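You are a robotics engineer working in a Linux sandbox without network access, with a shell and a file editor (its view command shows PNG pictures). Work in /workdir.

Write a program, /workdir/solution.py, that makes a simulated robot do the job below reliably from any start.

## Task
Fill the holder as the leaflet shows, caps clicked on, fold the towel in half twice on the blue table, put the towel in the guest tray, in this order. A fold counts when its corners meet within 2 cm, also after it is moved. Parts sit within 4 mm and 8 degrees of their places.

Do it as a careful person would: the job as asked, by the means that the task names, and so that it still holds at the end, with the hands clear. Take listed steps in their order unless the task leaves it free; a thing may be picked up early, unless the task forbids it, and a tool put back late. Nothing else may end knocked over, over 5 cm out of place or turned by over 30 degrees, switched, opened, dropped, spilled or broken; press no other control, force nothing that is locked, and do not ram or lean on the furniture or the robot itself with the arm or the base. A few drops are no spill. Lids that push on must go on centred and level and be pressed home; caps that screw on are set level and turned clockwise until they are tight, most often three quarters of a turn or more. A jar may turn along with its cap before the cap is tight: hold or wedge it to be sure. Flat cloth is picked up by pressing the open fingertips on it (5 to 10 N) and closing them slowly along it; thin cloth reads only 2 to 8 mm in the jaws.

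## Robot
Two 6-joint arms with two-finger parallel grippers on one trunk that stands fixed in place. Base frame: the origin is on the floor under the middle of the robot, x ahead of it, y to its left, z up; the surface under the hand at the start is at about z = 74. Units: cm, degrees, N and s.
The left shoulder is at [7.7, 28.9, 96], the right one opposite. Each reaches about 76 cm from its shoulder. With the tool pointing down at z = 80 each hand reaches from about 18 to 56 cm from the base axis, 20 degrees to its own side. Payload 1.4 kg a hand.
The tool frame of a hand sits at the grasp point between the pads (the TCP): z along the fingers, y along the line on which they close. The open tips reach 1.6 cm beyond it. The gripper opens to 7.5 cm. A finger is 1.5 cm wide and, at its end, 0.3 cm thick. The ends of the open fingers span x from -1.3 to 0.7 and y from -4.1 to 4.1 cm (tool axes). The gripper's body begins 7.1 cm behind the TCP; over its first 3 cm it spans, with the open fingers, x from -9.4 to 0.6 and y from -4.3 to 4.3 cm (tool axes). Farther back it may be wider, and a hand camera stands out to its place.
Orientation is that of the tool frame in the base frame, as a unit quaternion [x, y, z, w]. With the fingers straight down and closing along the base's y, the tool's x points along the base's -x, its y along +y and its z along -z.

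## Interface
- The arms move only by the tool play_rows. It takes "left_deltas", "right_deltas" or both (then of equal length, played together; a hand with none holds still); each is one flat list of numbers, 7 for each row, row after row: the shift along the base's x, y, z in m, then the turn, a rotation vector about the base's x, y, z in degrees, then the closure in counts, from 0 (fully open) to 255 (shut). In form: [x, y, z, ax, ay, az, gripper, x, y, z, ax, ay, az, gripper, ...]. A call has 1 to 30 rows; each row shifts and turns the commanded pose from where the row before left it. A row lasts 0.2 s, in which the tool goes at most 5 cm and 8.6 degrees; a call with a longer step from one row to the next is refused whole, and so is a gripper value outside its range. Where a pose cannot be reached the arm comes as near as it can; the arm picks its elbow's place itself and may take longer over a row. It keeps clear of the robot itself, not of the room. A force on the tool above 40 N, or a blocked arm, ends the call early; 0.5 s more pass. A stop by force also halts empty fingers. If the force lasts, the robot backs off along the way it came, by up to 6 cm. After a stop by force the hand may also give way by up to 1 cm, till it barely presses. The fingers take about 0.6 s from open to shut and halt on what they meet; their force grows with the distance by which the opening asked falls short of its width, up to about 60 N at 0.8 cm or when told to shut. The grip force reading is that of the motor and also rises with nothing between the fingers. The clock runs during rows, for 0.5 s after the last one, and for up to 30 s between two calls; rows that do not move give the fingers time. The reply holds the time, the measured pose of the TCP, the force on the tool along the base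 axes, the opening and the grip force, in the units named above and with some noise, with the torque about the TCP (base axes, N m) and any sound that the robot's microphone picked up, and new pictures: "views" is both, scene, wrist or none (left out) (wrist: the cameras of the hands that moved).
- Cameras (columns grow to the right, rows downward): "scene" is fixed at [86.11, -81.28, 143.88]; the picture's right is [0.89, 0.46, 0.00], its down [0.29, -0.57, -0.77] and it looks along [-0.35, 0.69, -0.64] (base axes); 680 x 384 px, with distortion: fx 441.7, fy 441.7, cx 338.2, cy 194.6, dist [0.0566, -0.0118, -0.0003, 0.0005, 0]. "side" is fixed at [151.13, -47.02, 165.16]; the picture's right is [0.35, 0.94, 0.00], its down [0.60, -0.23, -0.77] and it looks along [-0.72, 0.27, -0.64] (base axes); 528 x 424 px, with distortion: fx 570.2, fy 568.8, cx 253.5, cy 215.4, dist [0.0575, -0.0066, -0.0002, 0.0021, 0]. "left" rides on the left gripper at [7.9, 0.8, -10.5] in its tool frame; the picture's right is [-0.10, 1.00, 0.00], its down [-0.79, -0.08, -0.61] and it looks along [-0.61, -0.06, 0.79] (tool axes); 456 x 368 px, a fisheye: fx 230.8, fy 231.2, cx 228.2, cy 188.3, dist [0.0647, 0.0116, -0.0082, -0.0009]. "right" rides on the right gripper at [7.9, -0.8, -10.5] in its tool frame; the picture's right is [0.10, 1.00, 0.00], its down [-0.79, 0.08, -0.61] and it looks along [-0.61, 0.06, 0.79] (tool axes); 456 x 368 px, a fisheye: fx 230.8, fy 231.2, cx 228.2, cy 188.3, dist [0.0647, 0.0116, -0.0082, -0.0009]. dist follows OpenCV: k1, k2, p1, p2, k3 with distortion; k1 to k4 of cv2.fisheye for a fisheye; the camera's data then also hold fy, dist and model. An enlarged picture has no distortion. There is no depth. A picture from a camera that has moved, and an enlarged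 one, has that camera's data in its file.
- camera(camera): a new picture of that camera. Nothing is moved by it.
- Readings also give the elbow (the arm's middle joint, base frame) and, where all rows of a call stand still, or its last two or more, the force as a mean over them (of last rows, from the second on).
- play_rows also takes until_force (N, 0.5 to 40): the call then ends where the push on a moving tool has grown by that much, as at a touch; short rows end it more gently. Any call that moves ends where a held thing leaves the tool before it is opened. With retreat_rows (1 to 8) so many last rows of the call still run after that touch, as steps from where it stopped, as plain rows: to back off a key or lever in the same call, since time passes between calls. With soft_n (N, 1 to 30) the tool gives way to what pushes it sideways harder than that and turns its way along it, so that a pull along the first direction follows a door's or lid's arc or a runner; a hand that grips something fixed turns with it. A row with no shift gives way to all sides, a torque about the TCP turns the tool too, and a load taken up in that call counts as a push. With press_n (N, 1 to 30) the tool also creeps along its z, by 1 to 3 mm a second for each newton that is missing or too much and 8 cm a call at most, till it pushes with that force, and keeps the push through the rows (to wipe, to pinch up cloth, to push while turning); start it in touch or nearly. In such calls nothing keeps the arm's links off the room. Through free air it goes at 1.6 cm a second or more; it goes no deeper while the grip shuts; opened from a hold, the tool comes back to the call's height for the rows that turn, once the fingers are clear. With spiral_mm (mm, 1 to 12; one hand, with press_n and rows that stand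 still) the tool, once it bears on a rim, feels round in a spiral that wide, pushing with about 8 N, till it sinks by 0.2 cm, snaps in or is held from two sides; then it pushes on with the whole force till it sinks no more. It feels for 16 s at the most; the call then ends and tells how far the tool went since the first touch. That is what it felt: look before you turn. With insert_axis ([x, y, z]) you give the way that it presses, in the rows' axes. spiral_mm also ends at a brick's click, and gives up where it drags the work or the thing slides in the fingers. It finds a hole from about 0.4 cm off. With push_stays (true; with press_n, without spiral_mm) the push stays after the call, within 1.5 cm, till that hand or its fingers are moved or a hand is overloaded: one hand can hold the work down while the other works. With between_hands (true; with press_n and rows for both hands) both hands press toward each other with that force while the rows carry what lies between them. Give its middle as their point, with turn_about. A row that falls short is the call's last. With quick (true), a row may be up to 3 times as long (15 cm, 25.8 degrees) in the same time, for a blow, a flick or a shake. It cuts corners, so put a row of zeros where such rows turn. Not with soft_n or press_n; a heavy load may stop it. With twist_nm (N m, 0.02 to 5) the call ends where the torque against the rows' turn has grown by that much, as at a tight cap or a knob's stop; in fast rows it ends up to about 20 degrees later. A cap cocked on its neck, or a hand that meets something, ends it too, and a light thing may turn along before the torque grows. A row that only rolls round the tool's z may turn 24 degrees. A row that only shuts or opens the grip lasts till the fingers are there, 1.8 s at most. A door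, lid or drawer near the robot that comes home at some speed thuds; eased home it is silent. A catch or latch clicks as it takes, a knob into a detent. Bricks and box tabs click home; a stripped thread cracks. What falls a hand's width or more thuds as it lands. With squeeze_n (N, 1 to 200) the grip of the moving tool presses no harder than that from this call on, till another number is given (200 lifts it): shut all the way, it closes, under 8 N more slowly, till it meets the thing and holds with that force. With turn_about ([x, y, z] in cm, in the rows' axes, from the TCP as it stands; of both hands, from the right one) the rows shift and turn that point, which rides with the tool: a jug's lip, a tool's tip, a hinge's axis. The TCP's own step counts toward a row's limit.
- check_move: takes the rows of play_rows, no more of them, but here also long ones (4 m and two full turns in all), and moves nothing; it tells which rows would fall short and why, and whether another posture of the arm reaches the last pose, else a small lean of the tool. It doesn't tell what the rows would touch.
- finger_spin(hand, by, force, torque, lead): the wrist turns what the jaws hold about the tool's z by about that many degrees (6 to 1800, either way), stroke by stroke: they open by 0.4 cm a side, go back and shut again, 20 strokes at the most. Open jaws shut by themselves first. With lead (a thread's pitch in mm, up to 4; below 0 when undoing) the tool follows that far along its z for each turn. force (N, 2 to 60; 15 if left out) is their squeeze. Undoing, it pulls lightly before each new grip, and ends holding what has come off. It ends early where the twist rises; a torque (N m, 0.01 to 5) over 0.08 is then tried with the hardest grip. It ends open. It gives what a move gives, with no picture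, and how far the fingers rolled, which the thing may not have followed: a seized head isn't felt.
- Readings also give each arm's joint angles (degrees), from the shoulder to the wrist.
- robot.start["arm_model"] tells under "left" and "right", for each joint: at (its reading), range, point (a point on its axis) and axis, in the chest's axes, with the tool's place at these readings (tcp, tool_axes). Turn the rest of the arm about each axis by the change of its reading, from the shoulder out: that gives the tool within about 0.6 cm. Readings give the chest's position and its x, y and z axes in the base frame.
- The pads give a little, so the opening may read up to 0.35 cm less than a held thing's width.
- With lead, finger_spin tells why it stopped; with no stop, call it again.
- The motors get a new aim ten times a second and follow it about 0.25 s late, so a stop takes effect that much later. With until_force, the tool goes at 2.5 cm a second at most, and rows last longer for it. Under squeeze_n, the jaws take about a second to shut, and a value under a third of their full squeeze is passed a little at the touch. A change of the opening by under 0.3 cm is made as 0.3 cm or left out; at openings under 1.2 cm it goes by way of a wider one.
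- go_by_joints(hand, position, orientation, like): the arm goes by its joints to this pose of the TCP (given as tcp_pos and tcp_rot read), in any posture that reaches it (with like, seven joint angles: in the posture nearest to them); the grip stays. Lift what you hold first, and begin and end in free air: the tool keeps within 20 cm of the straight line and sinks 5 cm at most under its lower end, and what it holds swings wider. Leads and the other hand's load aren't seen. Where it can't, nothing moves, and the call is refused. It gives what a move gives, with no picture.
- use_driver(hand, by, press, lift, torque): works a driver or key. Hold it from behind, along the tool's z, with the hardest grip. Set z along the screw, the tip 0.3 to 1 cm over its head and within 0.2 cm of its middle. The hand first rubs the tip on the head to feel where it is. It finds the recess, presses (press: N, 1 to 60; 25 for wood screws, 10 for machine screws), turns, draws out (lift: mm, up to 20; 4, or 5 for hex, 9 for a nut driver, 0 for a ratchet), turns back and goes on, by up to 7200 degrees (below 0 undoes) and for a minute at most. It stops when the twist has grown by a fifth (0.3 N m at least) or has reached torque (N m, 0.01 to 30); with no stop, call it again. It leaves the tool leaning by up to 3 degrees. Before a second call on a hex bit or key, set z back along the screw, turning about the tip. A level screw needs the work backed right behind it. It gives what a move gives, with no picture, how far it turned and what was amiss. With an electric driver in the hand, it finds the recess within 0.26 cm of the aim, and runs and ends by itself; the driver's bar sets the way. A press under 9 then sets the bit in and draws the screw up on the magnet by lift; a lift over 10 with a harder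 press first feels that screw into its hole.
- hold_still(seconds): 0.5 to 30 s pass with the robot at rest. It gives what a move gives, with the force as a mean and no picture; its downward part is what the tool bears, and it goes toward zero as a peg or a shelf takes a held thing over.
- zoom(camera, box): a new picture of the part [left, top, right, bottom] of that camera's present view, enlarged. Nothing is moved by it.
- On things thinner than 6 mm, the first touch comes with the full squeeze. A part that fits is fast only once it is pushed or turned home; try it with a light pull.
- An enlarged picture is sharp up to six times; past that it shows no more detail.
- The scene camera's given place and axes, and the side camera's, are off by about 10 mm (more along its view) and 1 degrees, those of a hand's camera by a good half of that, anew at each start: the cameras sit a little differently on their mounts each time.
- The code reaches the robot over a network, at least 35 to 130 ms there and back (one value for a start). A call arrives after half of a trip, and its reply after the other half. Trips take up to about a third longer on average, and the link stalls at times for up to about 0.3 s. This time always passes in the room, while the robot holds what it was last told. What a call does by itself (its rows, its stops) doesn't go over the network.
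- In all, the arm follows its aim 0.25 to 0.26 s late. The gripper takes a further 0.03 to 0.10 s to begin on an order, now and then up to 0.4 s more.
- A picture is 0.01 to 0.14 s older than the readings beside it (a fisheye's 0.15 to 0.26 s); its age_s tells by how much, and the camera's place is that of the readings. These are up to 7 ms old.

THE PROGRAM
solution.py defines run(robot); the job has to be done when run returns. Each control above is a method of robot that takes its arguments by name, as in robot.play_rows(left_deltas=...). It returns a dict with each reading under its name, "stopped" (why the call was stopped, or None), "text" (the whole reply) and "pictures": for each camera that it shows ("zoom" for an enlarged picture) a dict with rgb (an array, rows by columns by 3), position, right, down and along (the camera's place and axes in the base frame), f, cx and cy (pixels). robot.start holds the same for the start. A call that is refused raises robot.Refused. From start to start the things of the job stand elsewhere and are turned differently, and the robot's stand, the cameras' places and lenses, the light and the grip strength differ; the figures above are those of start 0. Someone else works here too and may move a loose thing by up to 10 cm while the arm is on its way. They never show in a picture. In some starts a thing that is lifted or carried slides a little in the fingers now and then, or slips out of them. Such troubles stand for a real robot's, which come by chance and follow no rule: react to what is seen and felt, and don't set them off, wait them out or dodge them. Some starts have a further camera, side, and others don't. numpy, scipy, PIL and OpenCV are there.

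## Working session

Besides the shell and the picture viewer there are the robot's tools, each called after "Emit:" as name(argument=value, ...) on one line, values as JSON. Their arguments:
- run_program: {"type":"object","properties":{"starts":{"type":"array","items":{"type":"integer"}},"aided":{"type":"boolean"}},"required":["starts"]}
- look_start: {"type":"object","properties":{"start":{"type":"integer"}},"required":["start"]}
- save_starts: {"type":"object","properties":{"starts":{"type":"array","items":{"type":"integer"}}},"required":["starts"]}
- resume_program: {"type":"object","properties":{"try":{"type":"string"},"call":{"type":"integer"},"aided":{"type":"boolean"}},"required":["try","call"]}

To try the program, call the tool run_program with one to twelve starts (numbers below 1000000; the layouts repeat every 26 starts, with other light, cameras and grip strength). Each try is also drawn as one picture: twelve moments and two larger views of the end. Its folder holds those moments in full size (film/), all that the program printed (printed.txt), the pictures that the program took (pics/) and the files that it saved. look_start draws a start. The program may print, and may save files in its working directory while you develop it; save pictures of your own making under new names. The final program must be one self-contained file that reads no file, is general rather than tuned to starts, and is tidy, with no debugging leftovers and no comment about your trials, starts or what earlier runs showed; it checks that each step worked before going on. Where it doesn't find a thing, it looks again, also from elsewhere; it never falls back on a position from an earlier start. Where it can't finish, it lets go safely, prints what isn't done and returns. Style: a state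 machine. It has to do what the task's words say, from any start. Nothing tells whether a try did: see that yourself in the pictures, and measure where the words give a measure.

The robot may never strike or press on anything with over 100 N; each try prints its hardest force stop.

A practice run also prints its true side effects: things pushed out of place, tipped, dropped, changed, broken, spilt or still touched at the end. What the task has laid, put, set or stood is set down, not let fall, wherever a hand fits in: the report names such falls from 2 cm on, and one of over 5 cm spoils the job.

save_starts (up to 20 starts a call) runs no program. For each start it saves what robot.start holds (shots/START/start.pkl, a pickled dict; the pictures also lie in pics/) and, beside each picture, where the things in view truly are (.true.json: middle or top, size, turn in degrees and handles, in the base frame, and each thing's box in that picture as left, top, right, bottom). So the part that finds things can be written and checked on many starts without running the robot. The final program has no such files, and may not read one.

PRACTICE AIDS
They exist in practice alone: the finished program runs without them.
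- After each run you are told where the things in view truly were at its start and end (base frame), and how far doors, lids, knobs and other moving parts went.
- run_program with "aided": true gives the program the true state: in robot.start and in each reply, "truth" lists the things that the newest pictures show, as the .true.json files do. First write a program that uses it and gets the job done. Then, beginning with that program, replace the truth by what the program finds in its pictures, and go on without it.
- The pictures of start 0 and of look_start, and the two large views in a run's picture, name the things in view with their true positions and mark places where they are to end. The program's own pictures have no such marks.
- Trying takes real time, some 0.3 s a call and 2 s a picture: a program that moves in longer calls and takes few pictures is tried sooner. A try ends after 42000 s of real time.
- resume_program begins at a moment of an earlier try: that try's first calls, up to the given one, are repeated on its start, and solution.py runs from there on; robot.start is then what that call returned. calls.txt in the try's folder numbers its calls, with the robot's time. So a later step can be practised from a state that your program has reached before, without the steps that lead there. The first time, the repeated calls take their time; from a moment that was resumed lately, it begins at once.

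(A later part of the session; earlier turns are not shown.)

```bash
cd /workdir && cat src/g_towel.py; cat dev.py
```

```text
# ---------------------------------------------------------------------------------------------
# Seeing the towel
# ---------------------------------------------------------------------------------------------

LONG, SHORT = 39.5, 26.0
DIAGONAL = np.hypot(LONG, SHORT)
LAYER = 0.7
CELL = 0.25
# The least score of a corner that lies flat.
FLAT = 0.68
BANDS = np.array([0.15, 0.45, 0.9])


def disc(radius):
    return cv2.getStructuringElement(cv2.MORPH_ELLIPSE, (2 * round(radius / CELL) + 1,) * 2)


def corner_plan(side):
    """A square tip of cloth on the bare table, with a white stripe that runs beside its short edge."""
    def band(sign):
        return np.r_[grid(np.arange(1, 7.5), sign * BANDS), grid(-sign * BANDS, [-1, -2, -3, -4, -8.5, -9.5])]

    plan = [(np.array([[0.5, -0.5], [0.5, -1], [1, -0.5]]), {YELLOW: 0.1, TABLE: -0.1}),
            (band(-1), {YELLOW: 0.35, TABLE: -0.35}), (band(1), {YELLOW: -0.35, TABLE: 0.35}),
            (grid([0.9, 1.8, 2.7, 3.6], -np.linspace(4.4, 7.9, 8)), {WHITE: 0.6, OTHER: 0.6, TABLE: -0.3})]
    return [(points * (1, side), worth) for points, worth in plan]


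class Corner:
    """A corner that lies flat. Its x runs along the short edge; side is 1 if the cloth lies right of that."""

    def __init__(self, pose, side, score=0.0):
        self.pose, self.side, self.score = pose, side, score
        self.point, self.heading = place(pose), azimuth(pose[..., :3, 0])

    @classmethod
    def pair(cls, middle, length=LONG):
        """The left and the right end of an edge."""
        return [cls(middle @ shift([0, side * length / 2, 0]), side) for side in (1, -1)]

    def points_to(self, point):
        """By how many degrees its long edge misses a point."""
        return abs(wrap(azimuth(point - self.point) - self.heading + 90 * self.side))

    def frames(self, stroke):
        """Frames for the fingertips from rows of: way along the short edge, way outward, height and lean."""
        return self.pose[..., None, :, :] @ shift(stroke[:, :3] * (1, self.side, 1)) @ turn(0, -self.side * stroke[:, 3])

    def fitted(self, views, layers=1, reach=2.5, swing=12):
        z, template = TABLE_Z + LAYER * (layers - 0.5), corner_plan(self.side)
        plan, _ = match_plan(views, z, template, self.point, reach, self.heading + np.arange(-swing, swing + 1, 4), 0.3)
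        plan, score = match_plan(views, z, template, plan, 0.5, plan[2] + np.arange(-4, 5), 0.1)
        return Corner(flat_pose(*plan), self.side, score)


def edge_between(left, right):
    """The middle of the edge between two corners, with x square to it."""
    return flat_pose(*(left.point + right.point)[:2] / 2, azimuth(left.point - right.point) - 90)


class Tip:
    """A place where the towel's outline juts out: perhaps one of its corners."""

    def __init__(self, footprint, point, fill):
        self.point, self.fill = at_height(point, TABLE_Z), fill
        self.outward = azimuth(point - footprint.points[norm(footprint.points - point) < 5].mean(0))
        guesses = [Corner(flat_pose(*point[:2], self.outward - 135 * side), side) for side in (1, -1)]
        self.corner = max((guess.fitted(footprint.views, 1, 1.5, 20) for guess in guesses), key=lambda corner: corner.score)
        self.striped = footprint.stripe(self.corner, 6.0)

    @property
    def flat(self):
        return self.corner.score > FLAT and self.striped > 0.6 and self.fill > 0.25

    @property
    def likeness(self):
        """How much it looks like a corner, from 0 to 1."""
        return 1.0 if self.flat else np.clip((0.4 - self.fill) * 4, 0, 0.6) + 0.2 * max(self.striped, 0)


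class Footprint:
    """The towel from above, as the part of a plane that all pictures show covered by it."""

    def __init__(self, views, around, z):
        axis = np.arange(-45, 45, CELL)
        self.views, self.cells = views, grid(axis + around[0], axis + around[1], [z]).reshape(len(axis), len(axis), 3)
        labels = np.array([view.label_at(self.cells) for view in views])
        sights, bare = (labels < DARK).sum(0), np.isin(labels, (TABLE, BROWN)).any(0)
        yellow = ((labels == YELLOW).sum(0) > 0.4 * sights) & ~bare
        yellow = cv2.morphologyEx(yellow.astype(np.uint8), cv2.MORPH_OPEN, disc(0.25))
        cloth = cv2.morphologyEx(yellow, cv2.MORPH_CLOSE, disc(2.0)) & ~bare
        count, parts, stats, _ = cv2.connectedComponentsWithStats(cloth)
        self.mask = ndimage.binary_fill_holes(parts == (1 + stats[1:, 4].argmax() if count > 1 else -1))
        self.white = np.isin(labels, (WHITE, OTHER)).sum(0) > 0.4 * sights
        self.points = self.cells[self.mask]
        self.area = len(self.points) * CELL ** 2
        self.hidden = self.cells[(cv2.dilate(self.mask.astype(np.uint8), disc(1.5)) > 0) & (sights == 0)]

    @property
    def middle(self):
        return at_height(self.points.mean(0), TABLE_Z)

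    def tips(self):
        fills = cv2.filter2D(self.mask.astype(np.float32), -1, disc(4) / disc(4).sum())
        outline = max(cv2.findContours(self.mask.astype(np.uint8), cv2.RETR_EXTERNAL, cv2.CHAIN_APPROX_NONE)[0], key=len)
        columns, rows = outline[:, 0].T
        fills = ndimage.gaussian_filter1d(fills[rows, columns], 1.5, mode='wrap')
        jutting = (fills == ndimage.minimum_filter1d(fills, 25, mode='wrap')) & (fills < 0.42)
        return [Tip(self, point, fill) for point, fill in zip(self.cells[rows, columns][jutting], fills[jutting])]

    def box(self, heading):
        """The tightest rectangle round it: the middle of its near side, its depth and its length."""
        frames = turn(2, heading + np.arange(-44, 45, 0.5))
        local = carry(inverse(frames), self.points[::3] * (1, 1, 0))
        low, high = local.min(1), local.max(1)
        best = (high - low)[:, :2].prod(1).argmin()
        near = frames[best] @ shift([low[best, 0], (low[best, 1] + high[best, 1]) / 2, TABLE_Z])
        return near, *(high - low)[best, :2]

    def still_there(self, view):
        core = self.cells[cv2.erode(self.mask.astype(np.uint8), disc(1.0)) > 0]
        labels = view.label_at(core)
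        return np.sum(labels == TABLE) < 0.05 * np.sum(labels < DARK) + 100

    def stripe(self, corner, distance):
        """How plainly a white stripe meets a corner's long edge at about this distance from it."""
        aside = np.arange(-4, 4.1, 0.4)
        lines = carry(corner.pose, grid(np.arange(-0.5, 9, CELL), -corner.side * (distance + aside), [0]))
        index = tuple(np.round((lines - self.cells[0, 0])[:, :2] / CELL).astype(int).clip(0, len(self.cells) - 1).T)
        cloth, white = (layer[index].reshape(-1, len(aside)) for layer in (self.mask, self.white))
        inward = np.cumsum(cloth, 0) * CELL
        whiteness = (cloth & white & (inward > 0.5) & (inward <= 4.5)).sum(0) * CELL / 4
        return whiteness[abs(aside) < 1.7].max() - np.median(whiteness)

    def promise(self, *tips):
        """How well the towel is likely to hang from two tips: best from the ends of a long edge that lies on top."""
        span = norm(tips[0].point - tips[1].point)
        value = (min(span, 44) - 38) / 10 + (tips[0].likeness + tips[1].likeness) / 2
        for tip, other in (tips, tips[::-1]):
            if tip.flat and tip.corner.points_to(other.point) < 18 and span < LONG + 1.5:
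                side = tip.corner.side
                edge = Corner(flat_pose(*tip.point[:2], azimuth(other.point - tip.point) + 90 * side), side)
                return value + (1.5 * other.likeness if self.stripe(edge, LONG / 2 - 0.5) > 0.6 else -0.6)
        return value


def survey_towel(arms, around, layers):
    """Looks down on the towel from two places, and again wherever its outline is hidden."""
    aside = arms[0].scene.table[:3, 0] * (9 if layers < 4 else 3)
    in_tray = arms[0].scene.within_tray(around) > 3
    views, targets = fixed_views(arms[0].link, arms[0].scene) if in_tray else [], [around - aside, around + aside]
    for _ in range(3):
        for target in targets:
            views += look_with_either(arms, target, 0.0, 2.0)
        footprint = Footprint(views or fixed_views(arms[0].link, arms[0].scene), around, around[2] + LAYER * layers / 2)
        if footprint.area < 100:
            around, views = spot_towel(arms), []
            targets = [around - aside, around + aside]
        elif len(footprint.hidden) * CELL ** 2 > 12:
            targets = footprint.hidden[np.argsort(footprint.hidden @ aside)[[0, -1]]]
        else:
            break
    if footprint.area < 100:
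        raise Trouble('the towel is not to be seen')
    return footprint


def fixed_views(link, scene):
    return [scene.view(camera, link.call('camera', camera=camera)['pictures'][camera])
            for camera in ('side', 'scene') if camera in scene.blues]


def look_at_tray(arms):
    scene = arms[0].scene
    views = look_with_either(arms, place(scene.tray), 0.0, 2.0) + fixed_views(arms[0].link, scene)
    if not scene.find_tray(views, place(scene.tray), 14):
        raise Trouble('the tray is not to be seen')


def spot_towel(arms):
    """Where the fixed cameras show the towel."""
    link, scene = arms[0].link, arms[0].scene
    footprint = Footprint(fixed_views(link, scene), carry(scene.holder, [0, -15, 0]), TABLE_Z + 1)
    if footprint.area < 20:
        raise Trouble('the towel is not to be seen')
    return footprint.middle


# ---- development instrumentation only ----
import pickle as _pk, time as _tm, sys as _sys, os as _os, traceback as _tb, types as _ty, glob as _gl
np.set_printoptions(precision=2,suppress=True,linewidth=200,legacy='1.25')
_LOG=open('log.txt','w'); _T0=_tm.time(); _TR={'all':[],'n0':0}; _CALLS=[]
def L(*a):
    print(*a,file=_LOG); _LOG.flush()
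def ncall(): return _TR['n0']+len(_CALLS)
_call=Link.call
def _logged(self,control,**k):
    r=_call(self,control,**k); _CALLS.append((control,k,{a:({c:{x:y for x,y in d.items() if x!='rgb'} for c,d in b.items()} if a=='pictures' else b) for a,b in r.items()}))
    if r.get('truth'): _TR['all']=r['truth']
    n=ncall(); fn=[f.name for f in _tb.extract_stack()[-9:-1] if f.name not in('play','run','_logged','_logged2','<module>','g','<genexpr>','<listcomp>','work','w_')][-3:]
    if control=='play_rows':
        o={a:b for a,b in k.items() if 'deltas' not in a}; hs=[h for h in HANDS if h+'_deltas' in k]
        extra=[l[:90] for l in r['text'].split('\n') if any(w in l for w in('heard','short'))]
        L(n,'t%.0f'%r['time_s'],'>'.join(fn),len(k[hs[0]+'_deltas'])//7,o or '',*['%s %s F%s gap %s/%s'%(h[0],np.array(r[h+'_tcp_pos']),np.array(r[h+'_wrist_force']),r[h+'_finger_gap'],r[h+'_finger_force']) for h in hs],(r['stopped'] or '')[:75],*extra)
    else: L(n,control,*k.values(),'>'.join(fn))
    for c,p in (r.get('pictures') or {}).items():
        if p.get('rgb') is not None:
            _os.makedirs('my',exist_ok=True); cv2.imwrite('my/%03d_%s.png'%(n,c),p['rgb'][...,::-1])
    return r
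Link.call=_logged
def truth(name): return [t for t in _TR['all'] if name in t['name']]
def near(p,d=3.5): return [(t['name'][-12:],t['centre'],t['tilt']) for t in _TR['all'] if 'centre' in t and norm(np.array(t['centre'])-p)<d and 'tilt' in t]
def after(owner,name,note):
    f=getattr(owner,name) if owner else globals()[name]
    def w_(*a,**k):
        r=f(*a,**k); L('     ',name,*note(r,*a)); return r
    if owner: setattr(owner,name,w_)
    else: globals()[name]=w_
after(Arm,'approach',lambda r,arm,goal,*a:(difference(goal,arm.pose),))
after(None,'check_load',lambda q,arm:(place(arm.grasp),'foot',place(arm.pose@arm.grasp),near(place(arm.pose))))
def _snap(job,state):
    _sys.modules[__name__]=m=_ty.ModuleType(__name__); m.__dict__.update(globals())
    rb,job.link.robot=job.link.robot,None; pics=job.link.readings.pop('pictures',None)
    _os.makedirs('snap',exist_ok=True)
    for h,l in job.scene.calibration.lights.items():
        if len(l)>=12: l[:]=[None]*12
    try: _pk.dump((job,state,ncall()),open('snap/%03d.pkl'%ncall(),'wb'))
    except Exception as e: L('snap failed',repr(e))
    job.link.robot=rb
    if pics is not None: job.link.readings['pictures']=pics
class _Un(_pk.Unpickler):
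    def find_class(self,m,n): return globals()[n] if n in globals() and 'numpy' not in m and m!='builtins' else super().find_class(m,n)
def resumed(robot):
    p=[l for l in open('/workdir/resume.txt').read().split() if l.split('/')[0].split('_')[1]==_os.getcwd().split('/')[-1].split('_')[1]][-1]
    p,_,at=p.partition(':'); job,state,n=_Un(open('/workdir/runs/'+p,'rb')).load(); _TR['n0']=int(at or n)
    job.link.robot=robot; job.link.readings.update(robot.start); _TR['all']=robot.start.get('truth') or []
    fresh=Job(robot); job.troubles=0
    for old,new in ((job,fresh),(job.scene,fresh.scene),(job.left,fresh.left),(job.right,fresh.right)):
        for k,v in vars(new).items(): old.__dict__.setdefault(k,v)
    for a in job.arms if at else (): a.command,a.closure,a.lag,a.drift=a.read_pose,255*(1-min(a.gap,7.5)/7.5),np.zeros(6),np.eye(4)
    return job,state
def _note(job,name,r):
    w=getattr(job,'way',None)
    if name.startswith('choose') and r=='pick': L('   way',NAMES[w.thing.kind],w.arm.hand,'slant',w.slant,w.pick,w.put,'cost %.1f'%w.cost,'final',w.final,'at',job.scene.foot(w.thing),'to',w.target)
    if name in('survey','search'): L('   things',[(t.kind,job.scene.foot(t)[:2].round(1).tolist(),round(t.support,1)) for t in job.scene.things])
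def _wrap(name):
    f=getattr(Job,name)
    def g(self):
        L('==',name,'call',ncall(),'real %.0f'%(_tm.time()-_T0)); _snap(self,name)
        try: r=f(self)
        except Trouble as e: L('   TROUBLE',e); raise
        _note(self,name,r); return r
    setattr(Job,name,g)
for _n in getattr(Job,'STATES',('survey','choose_bottle','choose_cap','pick','put')): _wrap(_n)
def main(robot):
    job,state=resumed(robot) if robot.start.get('time_s',1)>0 else (Job(robot),'survey')
    job.work(state)
def run(robot):
    _pk.dump(dict(robot.start),open('start.pkl','wb'))
    try: main(robot)
    except Exception: L(_tb.format_exc()); print(_tb.format_exc().splitlines()[-1])
    finally: _pk.dump(_CALLS,open('calls.pkl','wb'))
for _k,_v in dict(votes=0,checks=0).items(): setattr(Thing,_k,_v)
# towel logging
def TC(): return np.array(_TR.get('towel',{'own_corners':np.zeros((4,3))})['own_corners'])
_logged0=Link.call
def _logged2(self,control,**k):
    r=_logged0(self,control,**k)
    if truth('towel'): _TR['towel']=truth('towel')[0]
    return r
Link.call=_logged2
def tell(tag):
    c=TC(); D=lambda i,j:round(norm((c[i]-c[j])[:2]),1); L('  ##',tag,c.tolist(),'open',_TR.get('towel',{}).get('lies_open'),'d03,12',D(0,3),D(1,2),'01,23',D(0,1),D(2,3),'02,13',D(0,2),D(1,3))
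def which(p):
    d=norm((TC()-p)[:,:2]); return 'c%d:%.1f'%(d.argmin(),d.min())
def local(corner): 
    c=carry(inverse(corner.pose),TC())*(1,corner.side,1); return {i:x.round(1).tolist() for i,x in enumerate(c) if norm(x[:2])<5}
def draw_towel(job):
    f=job.towel; c=f.middle; k=.16; ax=np.arange(-28,28,k); P=grid(ax+c[0],ax+c[1],[f.cells[0,0,2]]).reshape(len(ax),len(ax),3)[::-1,::-1]
    W=np.array([(v.label_at(P)<DARK)*norm(P-v.eye)**-12*1e20+1e-9 for v in f.views]); I=np.array([v.sample(v.image,v.project(P)) for v in f.views])
    im=((I*W[...,None]).sum(0)/W.sum(0)[...,None]).astype(np.uint8).copy(); px=lambda p:(int((28-p[1]+c[1])/k),int((28-p[0]+c[0])/k))
    for p in f.cells[f.mask&~ndimage.binary_erosion(f.mask)][::2]: cv2.circle(im,px(p),0,(0,255,0))
    for j,p in enumerate(TC()): cv2.circle(im,px(p),3,(255,0,0),-1); cv2.putText(im,str(j),px(p+[.6,-.6,0]),0,.5,(255,0,0),1)
    for t in job.tips if not job.folds else (): cv2.line(im,px(t.corner.point),px(carry(t.corner.pose,[0,-4*t.corner.side,0])),(0,255,255),2) if t.flat else cv2.line(im,px(t.point),px(t.point+4*t.likeness*level(t.outward)),(255,255,255),2)
    cv2.putText(im,'%s:%d %s'%(_os.getcwd().split('start')[-1],ncall(),job.unfoldings[-1:]),(3,340),0,.55,(255,255,0),2); cv2.imwrite('t%03d.png'%ncall(),im[...,::-1])
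_note0=_note
def _note(job,name,r):
    _note0(job,name,r)
    if name=='view_towel':
        f=job.towel; tell('view area %.0f views %d -> %s'%(f.area,len(f.views),r)); draw_towel(job)
        if job.open_side is not None and (job.folds or job.refolds>_TR.get('rf',0)): _TR['rf']=job.refolds; L('  ## box',np.round(f.box(job.open_side)[1:],1),'tray',round(job.scene.within_tray(f.points).min(),1))
        if not job.folds: L('  ## tips',[(which(t.point),round(t.corner.score,2),round(float(t.fill),2),round(t.striped,1)) for t in job.tips])
after(None,'pinch',lambda r,c,*a:('##',c.arm.hand,'layers',c.grip.layers,'cost %.1f'%c.cost,which(nip_of(c.arm)),'gap',c.arm.gap))
after(None,'stretch',lambda r,arms:('##',round(r,1),'z',TC()[:,2]))
after(None,'look_at_corner',lambda r,arm,g,c,p:('##',arm.hand,'score %.2f'%r.score,'moved',difference(c.pose,r.pose)[[0,1,5]].round(1),local(r)))
after(None,'grip_edge',lambda r,arm,g,*a:('##',arm.hand,'gap',arm.gap,'nip',(carry(inverse(r.pose),nip_of(arm))*(1,r.side,1)).round(1),'tilt',round(np.degrees(np.arcsin(arm.pose[:3,2]@r.pose[:3,0]))),local(r)))
after(None,'release',lambda r,arms,*a:(tell('released') or '',))
_fitted=Corner.fitted
def _fit2(self,views,layers=1,reach=2.5,swing=12):
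    r=_fitted(self,views,layers,reach,swing)
    if 'fold_lengthwise' in [f.name for f in _tb.extract_stack()[-3:]]: L('      lower ## score %.2f'%r.score,'moved',difference(self.pose,r.pose)[[0,1,5]].round(1),local(r))
    return r
Corner.fitted=_fit2
_sweep=sweep
def sweep(paths,speed=3.0,held=True):
    _sweep(paths,speed,held)
    if _os.path.exists('/workdir/FILM'):
        arm=next(iter(paths)); cam='side' if 'side' in arm.scene.blues else 'scene'; p=_TR.get('pic') or arm.link.call('camera',camera=cam)['pictures'][cam]; _TR['pic']=p
        v=View(p); c=np.array(_TR['towel']['centre']); px=v.project(c); s=30*v.scale(c); box=np.clip(np.r_[px-s,px+s],0,np.r_[v.size,v.size])
        cv2.imwrite('o%03d.png'%ncall(),arm.link.call('zoom',camera=cam,box=[int(b) for b in box])['pictures']['zoom']['rgb'][...,::-1])
def _slim(v): return {k:(x.astype(np.uint8) if k=='image' else x) for k,x in vars(v).items()}
View.__getstate__=_slim
# fold diagnostics
_release=release
def release(arms,opening=3.0,ways_out=None):
    fr=_sys._getframe(1); name,V=fr.f_code.co_name,fr.f_locals
    refs={'fold_lengthwise':lambda:V['seen'],'fold_across':lambda:[V['end']]}.get(name,lambda:[])()
    for arm,c in zip(arms,refs): L('      laid ##',arm.hand,'nip',(carry(inverse(c.pose),nip_of(arm))*(1,c.side,1)).round(1),'lean',round(np.degrees(np.arcsin(-c.side*arm.pose[:3,2]@c.pose[:3,1]))),local(c))
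    _release(arms,opening,ways_out)
    for arm,c in zip(arms,refs):
        v=arm.look(); L('      after ##',local(c)); _sys.modules[__name__].__dict__.update(globals()); _pk.dump((name,c,v,TC()),open('snap/look%03d.pkl'%ncall(),'wb'))
_START=int(_os.getcwd().split('start')[-1]) if 'start' in _os.getcwd() else 0
```

```bash
cd /workdir && cat st.py; python st.py 056; for s in 84 88 91 94 98; do echo == $s; grep -E "grip_edge ##|laid ##|after ##|lower ##|stretch ##" runs/057_start$s/log.txt | tail -15 | cut -c1-170; done
```

```text
"""corner statistics of folds: st.py RUN..."""
from rp import *
import re
def main(run):
    lines=open(f'runs/{run}/log.txt').read().split('\n'); st=None; order=None; prev=None
    for l in lines:
        if l.startswith('=='): st=l.split()[1]; n=int(l.split()[3])
        if '## view area' in l or '## released' in l: c=np.array(eval(re.search(r'\[\[.*?\]\]',l).group()))
        if l.startswith('== fold_across'):
            job=snap(run,n); flap,end=job.ends
            if prev is None and 'c' not in dir(): c=np.array([t for t in start(run)['truth'] if 'towel' in t['name']][0]['own_corners'])
            d=norm((c-end.point)[:,:2]); i=np.argsort(d); e=sorted(i[:2],key=lambda k:c[k,2]); f=sorted(i[2:],key=lambda k:-c[k,2]); order=e+f
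            h=azimuth(c[f].mean(0)-c[e].mean(0))+90*end.side; F=flat_pose(*c[e[0],:2],h); side=end.side
            loc=lambda c,F:(carry(inverse(F),c[order])*(1,side,1))
            q=loc(c,F); print('\n'+run[-7:],n,'1:',q[1,:2].round(1),(q[2]-q[3])[:2].round(1),'len %.1f'%-q[3,1],end=' ')
        if '## released' in l and order and st=='fold_across': print('2:',*loc(c,F).round(1),end=' ')
        if l.startswith('== view_towel') and prev=='stow' and order:
            job=snap(run,n); G=flat_pose(*c[order[0],:2],job.open_side); q=loc(c,G); 
            if (place(job.scene.tray)-c[order[0]])@G[:3,0]<0: q[:,:2]*=-1
            print('3:',*q[1:].round(1),end=' ')
        if l.startswith('=='): prev=st
for a in sys.argv[1:]:
    for r in sorted(glob.glob(f'runs/{a}*')): main(r[5:])
print()

start52 425 1: [ 0.7 -1.3] [1.1 0.1] len 39.0 2: [ 0.3 -0.8  0.4] [ 0.7 -1.8  0.9] [1.3 1.  0.3] [-0.5 -1.3  0.7] 3: [ 0.6 -0.2  1.4] [1.3 2.1 0.8] [-0.6  1.8  1.4] 
start53 483 1: [0.4 0.9] [-2.4  1.3] len 37.8 2: [-0.1 -0.5  0.3] [0.2 0.5 1.1] [-1.4 -1.   5.6] [ 1.  -1.5  3.2] 3: [-0.3  1.7  1.1] [-1.7  0.6  6.3] [ 0.4 -0.7  4.8] 
start54 571 1: [-0.2  0. ] [-0.5  0.5] len 38.5 2: [ 0.2 -0.1  0.3] [-0.3  0.1  1.1] [0.3 0.8 1.3] [ 0.5 -0.7  2.3] 3: [0.  0.3 1.3] [0.5 1.  1.5] [ 0.7 -0.4  2.7] 
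start56 656 1: [-4.9  0.1] [0.1 0.2] len 38.6 2: [-0.  -0.1  0.3] [-4.8  0.2  1.4] [-4.6  1.6  2.1] [-4.6 -0.8  2.9] 
start59 502 1: [-1.   0.2] [-0.8  0.2] len 38.7 2: [0.1 0.  0.4] [-1.1  0.2  0.5] [-0.1  1.3  1.6] [ 0.7 -0.5  2.7] 3: [-1.4  0.8  1.2] [-0.4  2.   1.8] [0.1 0.3 3.7] 
start60 407 1: [-0.9 -0.5] [-0.6  0.6] len 38.8 2: [-0.  -0.2  0.3] [-0.8 -0.5  0.9] [-0.4  0.3  1.7] [-0.3 -1.5  2.4] 3: [-1.9  0.8  0.8] [-1.9  1.2  1.3] [-2.4 -0.6  2.3] 
start64 371 1: [-0.2  0.3] [-0.6  0.3] len 38.7 2: [ 0.  -0.   0.3] [-0.2  0.4  1.4] [0.4 0.7 1.9] [ 0.9 -0.8  2.1] 3: [-0.3  1.   1.5] [0.9 1.8 2.1] [1.2 0.9 2.8] 
start66 379 1: [-1.1 -0.4] [-0.5  0.2] len 39.1 2: [ 0.2 -0.1  0.6] [-0.9 -0.5  0.7] [-0.8  0.1  1.2] [-0.4 -2.1  2.4] 3: [-1.2  0.   0.9] [-1.   0.5  1.6] [-1.2 -1.   2.9] 
start70 656 1: [-0.4 -0.6] [-0.4 -0.3] len 39.6 2: [ 0.  -0.2  0.3] [-0.4 -0.7  1.1] [1.1 0.9 1.4] [ 1.6 -1.2  2.3] 3: [-0.5 -0.1  1.6] [1.2 1.3 1.8] [ 1.2 -0.3  2.7] 
start76 1985 1: [0.3 0.1] [0.1 0.4] len 39.2 2: [-0.   0.   0.3] [0.3 0.2 1.6] [1.6 0.2 2. ] [ 1.9 -1.3  3.1] 3: [0.4 0.3 1.4] [1.9 0.1 2.2] [ 1.9 -1.4  3. ] 
== 84
      grip_edge ## left gap 0.27 nip [ 2.3 -1.3  0.6] tilt 14 {1: [0.8, -1.0, 1.1]}
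      grip_edge ## right gap 0.19 nip [ 1.7 -2.   0. ] tilt -3 {0: [0.1, -1.9, 0.1]}
      stretch ## 39.0 z [100.5 102.4  78.9  78.4]
      lower ## score 1.01 moved [-1.4  0.3 -1. ] {2: [-0.0, -0.2, 0.3]}
      lower ## score 0.98 moved [-2.  -0.1 -0. ] {3: [-0.3, -0.3, 0.7]}
      lower ## score 0.94 moved [-0.1  0.3 -2. ] {1: [1.0, -2.1, 5.5], 2: [0.1, -0.2, 0.3]}
      lower ## score 0.88 moved [-0.2 -0.1 -2. ] {0: [1.4, 0.6, 3.3], 3: [-0.1, -0.2, 0.7]}
      laid ## left nip [ 1.8 -2.2  1.6] lean 12 {1: [0.4, -2.1, 2.2], 2: [0.1, -0.2, 0.3]}
      laid ## right nip [1.9 0.4 0.8] lean 9 {0: [0.6, 0.6, 0.4], 3: [-0.2, -0.2, 0.4]}
      after ## {1: [-0.7, -1.7, 1.9], 2: [0.1, -0.2, 0.3]}
      after ## {0: [0.5, 0.4, 0.9], 3: [-0.4, -0.5, 0.5]}
      grip_edge ## left gap 0.46 nip [ 7.5 -2.9  0.9] tilt 14 {1: [0.3, -1.6, 1.8], 2: [2.0, -0.5, 0.3]}
      laid ## left nip [ 6.5 -3.2  2.6] lean 7 {0: [0.4, -0.2, 0.9], 1: [-0.4, -0.8, 1.9], 2: [0.9, -2.6, 4.1], 3: [-0.4, -1.1, 0.5]}
      after ## {0: [0.4, -0.2, 0.7], 1: [-0.6, -0.9, 0.9], 2: [0.1, -1.8, 2.3], 3: [-0.3, -1.1, 0.4]}
      grip_edge ## right gap 0.82 nip [ 5.7 -6.   0.9] tilt 13 {1: [2.2, -3.4, 3.9]}
== 88
      grip_edge ## left gap 0.19 nip [ 1.8 -2.   0.1] tilt 13 {1: [1.3, -1.8, 1.1]}
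      grip_edge ## right gap 0.26 nip [ 2.3 -1.5 -0. ] tilt 14 {0: [1.0, -1.1, 0.8]}
      stretch ## 38.2 z [101.9 102.6  77.3  81. ]
      lower ## score 0.98 moved [-3.8 -1.3  6. ] {2: [0.1, -0.3, 0.3]}
      lower ## score 0.98 moved [ 1.8 -2.3 10. ] {0: [2.2, -2.2, 8.6], 3: [-0.1, -0.2, 0.3]}
      lower ## score 1.00 moved [-0.3  0.1  0. ] {1: [2.0, -1.8, 5.6], 2: [0.4, -0.1, 0.3]}
      lower ## score 0.88 moved [-0.1 -0.4  3. ] {0: [0.9, -0.3, 4.8], 3: [-0.1, -0.2, 0.3]}
      laid ## left nip [ 1.6 -2.   1.3] lean 11 {1: [1.0, -1.9, 2.2], 2: [0.4, -0.1, 0.3]}
      laid ## right nip [ 1.5 -0.5  0.6] lean 10 {0: [0.1, -0.2, 1.5], 3: [-0.3, -0.3, 0.2]}
      after ## {1: [-0.2, -1.4, 1.6], 2: [0.5, -0.1, 0.3]}
      after ## {0: [-0.6, 0.3, 0.9], 3: [-0.4, -0.7, 0.3]}
      grip_edge ## left gap 0.51 nip [ 7.7 -3.2  0.5] tilt 15 {1: [1.6, -1.4, 1.6], 2: [2.9, -0.4, 0.3]}
      laid ## left nip [ 6.6 -3.7  3.6] lean 7 {0: [0.4, -0.1, 1.0], 1: [1.4, 0.1, 3.0], 2: [1.5, -1.7, 4.4], 3: [0.6, -1.1, 0.3]}
      after ## {0: [0.4, -0.1, 0.7], 1: [1.1, 0.5, 1.1], 2: [1.3, -0.3, 2.5], 3: [0.6, -1.1, 0.3]}
      grip_edge ## right gap 0.88 nip [ 5.9 -5.7  0.8] tilt 14 {0: [3.4, -2.3, 0.9], 1: [2.1, -2.9, 3.3], 3: [2.8, -3.1, 0.3]}
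== 91
      grip_edge ## left gap 0.26 nip [ 2.4 -1.2  0.6] tilt 14 {2: [1.0, -1.9, 0.6]}
      grip_edge ## right gap 0.34 nip [ 1.5 -2.1 -0.2] tilt -3 {3: [-0.2, -1.3, 1.2]}
      stretch ## 38.7 z [ 79.2  79.3 102.  102.5]
      lower ## score 1.01 moved [-1.4  0.3  2. ] {1: [-0.2, -0.7, 0.3]}
      lower ## score 0.99 moved [ 0.1 -0.3  4. ] {0: [-0.6, 0.2, 0.3], 3: [4.2, -0.6, 8.8]}
      lower ## score 0.99 moved [0.  0.1 1. ] {1: [-0.2, -0.5, 0.3], 2: [1.2, -1.8, 4.9]}
      lower ## score 0.91 moved [ 0.1 -0.3  2. ] {0: [-0.7, 0.2, 0.3], 3: [0.6, -0.1, 5.0]}
      laid ## left nip [ 1.9 -1.5  1.6] lean 11 {1: [-0.2, -0.5, 0.3], 2: [0.4, -1.8, 1.6]}
      laid ## right nip [ 2.  -0.7  1.1] lean 11 {0: [-0.7, 0.1, 0.3], 3: [0.2, -0.1, 2.3]}
      after ## {1: [-0.1, -0.4, 0.3], 2: [-0.2, -0.8, 1.3]}
      after ## {0: [-0.7, -0.0, 0.3], 3: [-0.2, 0.1, 1.8]}
      grip_edge ## left gap 0.83 nip [ 5.1 -3.2  0.4] tilt 13 {1: [1.4, -1.8, 1.7], 2: [1.2, -2.1, 2.6]}
      laid ## left nip [ 4.2 -3.1  2.5] lean 5 {0: [-0.2, 0.2, 0.3], 1: [0.3, -2.4, 4.4], 2: [-0.1, -1.6, 4.1], 3: [0.3, 0.3, 1.8]}
      after ## {0: [-0.1, 0.1, 0.3], 1: [-1.1, -1.4, 2.1], 2: [-0.1, 0.4, 2.0], 3: [0.2, 0.4, 1.4]}
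      grip_edge ## right gap 1.22 nip [ 6.1 -5.7  0.5] tilt 15 {0: [2.8, -2.8, 0.3], 1: [1.0, -4.6, 4.3], 2: [2.1, -3.2, 4.6], 3: [3.0, -2.8, 1.2]}
== 94
      grip_edge ## left gap 0.21 nip [ 1.2 -2.5  1.1] tilt -26 {2: [-0.2, -2.7, 0.6]}
      grip_edge ## right gap 0.21 nip [ 2.3 -0.5  0.4] tilt 37 {3: [0.6, -0.3, 1.0]}
      stretch ## 38.3 z [ 76.   81.  100.6 101. ]
      lower ## score 0.97 moved [  0.4   5.  -13. ] {1: [-0.0, -0.3, 0.3], 2: [2.5, -4.3, 6.9]}
      lower ## score 0.77 moved [-4.   1.1 -9. ] {0: [-3.1, -0.4, 0.3]}
      lower ## score 0.93 moved [-0.3  0.2 -4. ] {1: [0.1, -0.2, 0.3], 2: [2.1, -1.4, 2.9]}
      lower ## score 0.99 moved [-2.7 -1.5 -3. ] {0: [0.0, -0.0, 0.3], 3: [3.0, -1.1, 3.5]}
      laid ## left nip [ 2.1 -1.4  1.3] lean 9 {1: [0.0, -0.3, 0.3], 2: [1.2, -2.2, 0.8]}
      laid ## right nip [ 2.4 -1.1  0.7] lean 10 {0: [-1.5, -0.6, 0.3], 3: [0.8, -1.0, 1.4]}
      after ## {1: [-0.0, -0.6, 0.3], 2: [1.1, -1.7, 1.1]}
      after ## {0: [-2.2, -1.3, 0.3], 3: [-0.4, -1.5, 1.5]}
      grip_edge ## right gap 0.35 nip [ 7.4 -2.2  0.6] tilt 38 {1: [2.4, -0.0, 0.3], 2: [3.6, -0.7, 0.9]}
      laid ## right nip [ 6.3 -2.4  1.5] lean 25 {0: [0.5, 0.1, 0.3], 1: [1.5, -1.7, 2.6], 2: [2.8, -0.8, 2.2], 3: [2.2, -0.4, 1.8]}
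      after ## {0: [0.1, 3.0, 0.3], 1: [0.2, 0.8, 2.2], 2: [1.3, 1.9, 1.8], 3: [1.8, 2.8, 1.6]}
      grip_edge ## right gap 0.98 nip [ 6.5 -5.   1.2] tilt 38 {}
== 98
      grip_edge ## left gap 0.22 nip [ 1.6 -1.7  0.5] tilt -3 {2: [0.0, -1.8, 0.3]}
      grip_edge ## right gap 0.38 nip [ 2.4 -1.4  0.3] tilt 14 {3: [0.9, -1.5, 1.2]}
      stretch ## 40.1 z [ 78.3  81.1 102.6 102.1]
      lower ## score 1.03 moved [ 1.4  2.5 -5. ] {1: [-0.1, -0.2, 0.6], 2: [3.3, -2.6, 9.6]}
      lower ## score 0.97 moved [-2.8  2.3 -5. ] {0: [-0.2, -0.1, 0.3]}
      lower ## score 1.03 moved [0.2 0.3 0. ] {1: [-0.3, -0.3, 0.6], 2: [1.4, -1.2, 5.8]}
      lower ## score 1.00 moved [-0.1 -0.2  1. ] {0: [-0.1, -0.1, 0.3], 3: [1.3, 0.3, 4.9]}
      laid ## left nip [ 2.4 -1.2  2.9] lean 12 {1: [-0.3, -0.3, 0.6], 2: [0.8, -1.1, 2.5]}
      laid ## right nip [2.1 0.1 1.3] lean 11 {0: [-0.2, -0.1, 0.2], 3: [0.5, 0.2, 1.7]}
      after ## {1: [-0.3, -0.3, 0.6], 2: [-0.9, -1.4, 0.8]}
      after ## {0: [-0.2, -0.1, 0.3], 3: [0.3, 0.6, 1.5]}
      grip_edge ## left gap 0.38 nip [ 7.3 -3.1  0.5] tilt 14 {1: [2.0, -0.6, 0.4], 2: [0.5, -1.6, 1.4]}
      laid ## left nip [ 6.  -3.3  1.8] lean 17 {0: [0.1, -0.5, 0.3], 1: [0.3, -2.2, 2.9], 2: [-0.5, -1.6, 2.6], 3: [0.7, 0.1, 1.5]}
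      after ## {0: [0.2, -0.5, 0.3], 1: [-0.4, -2.3, 1.9], 2: [-0.6, -1.4, 1.4], 3: [0.7, 0.1, 1.4]}
      grip_edge ## right gap 0.84 nip [ 5.7 -6.   0.8] tilt 14 {0: [3.0, -3.5, 1.3], 2: [1.6, -3.9, 2.4]}
```

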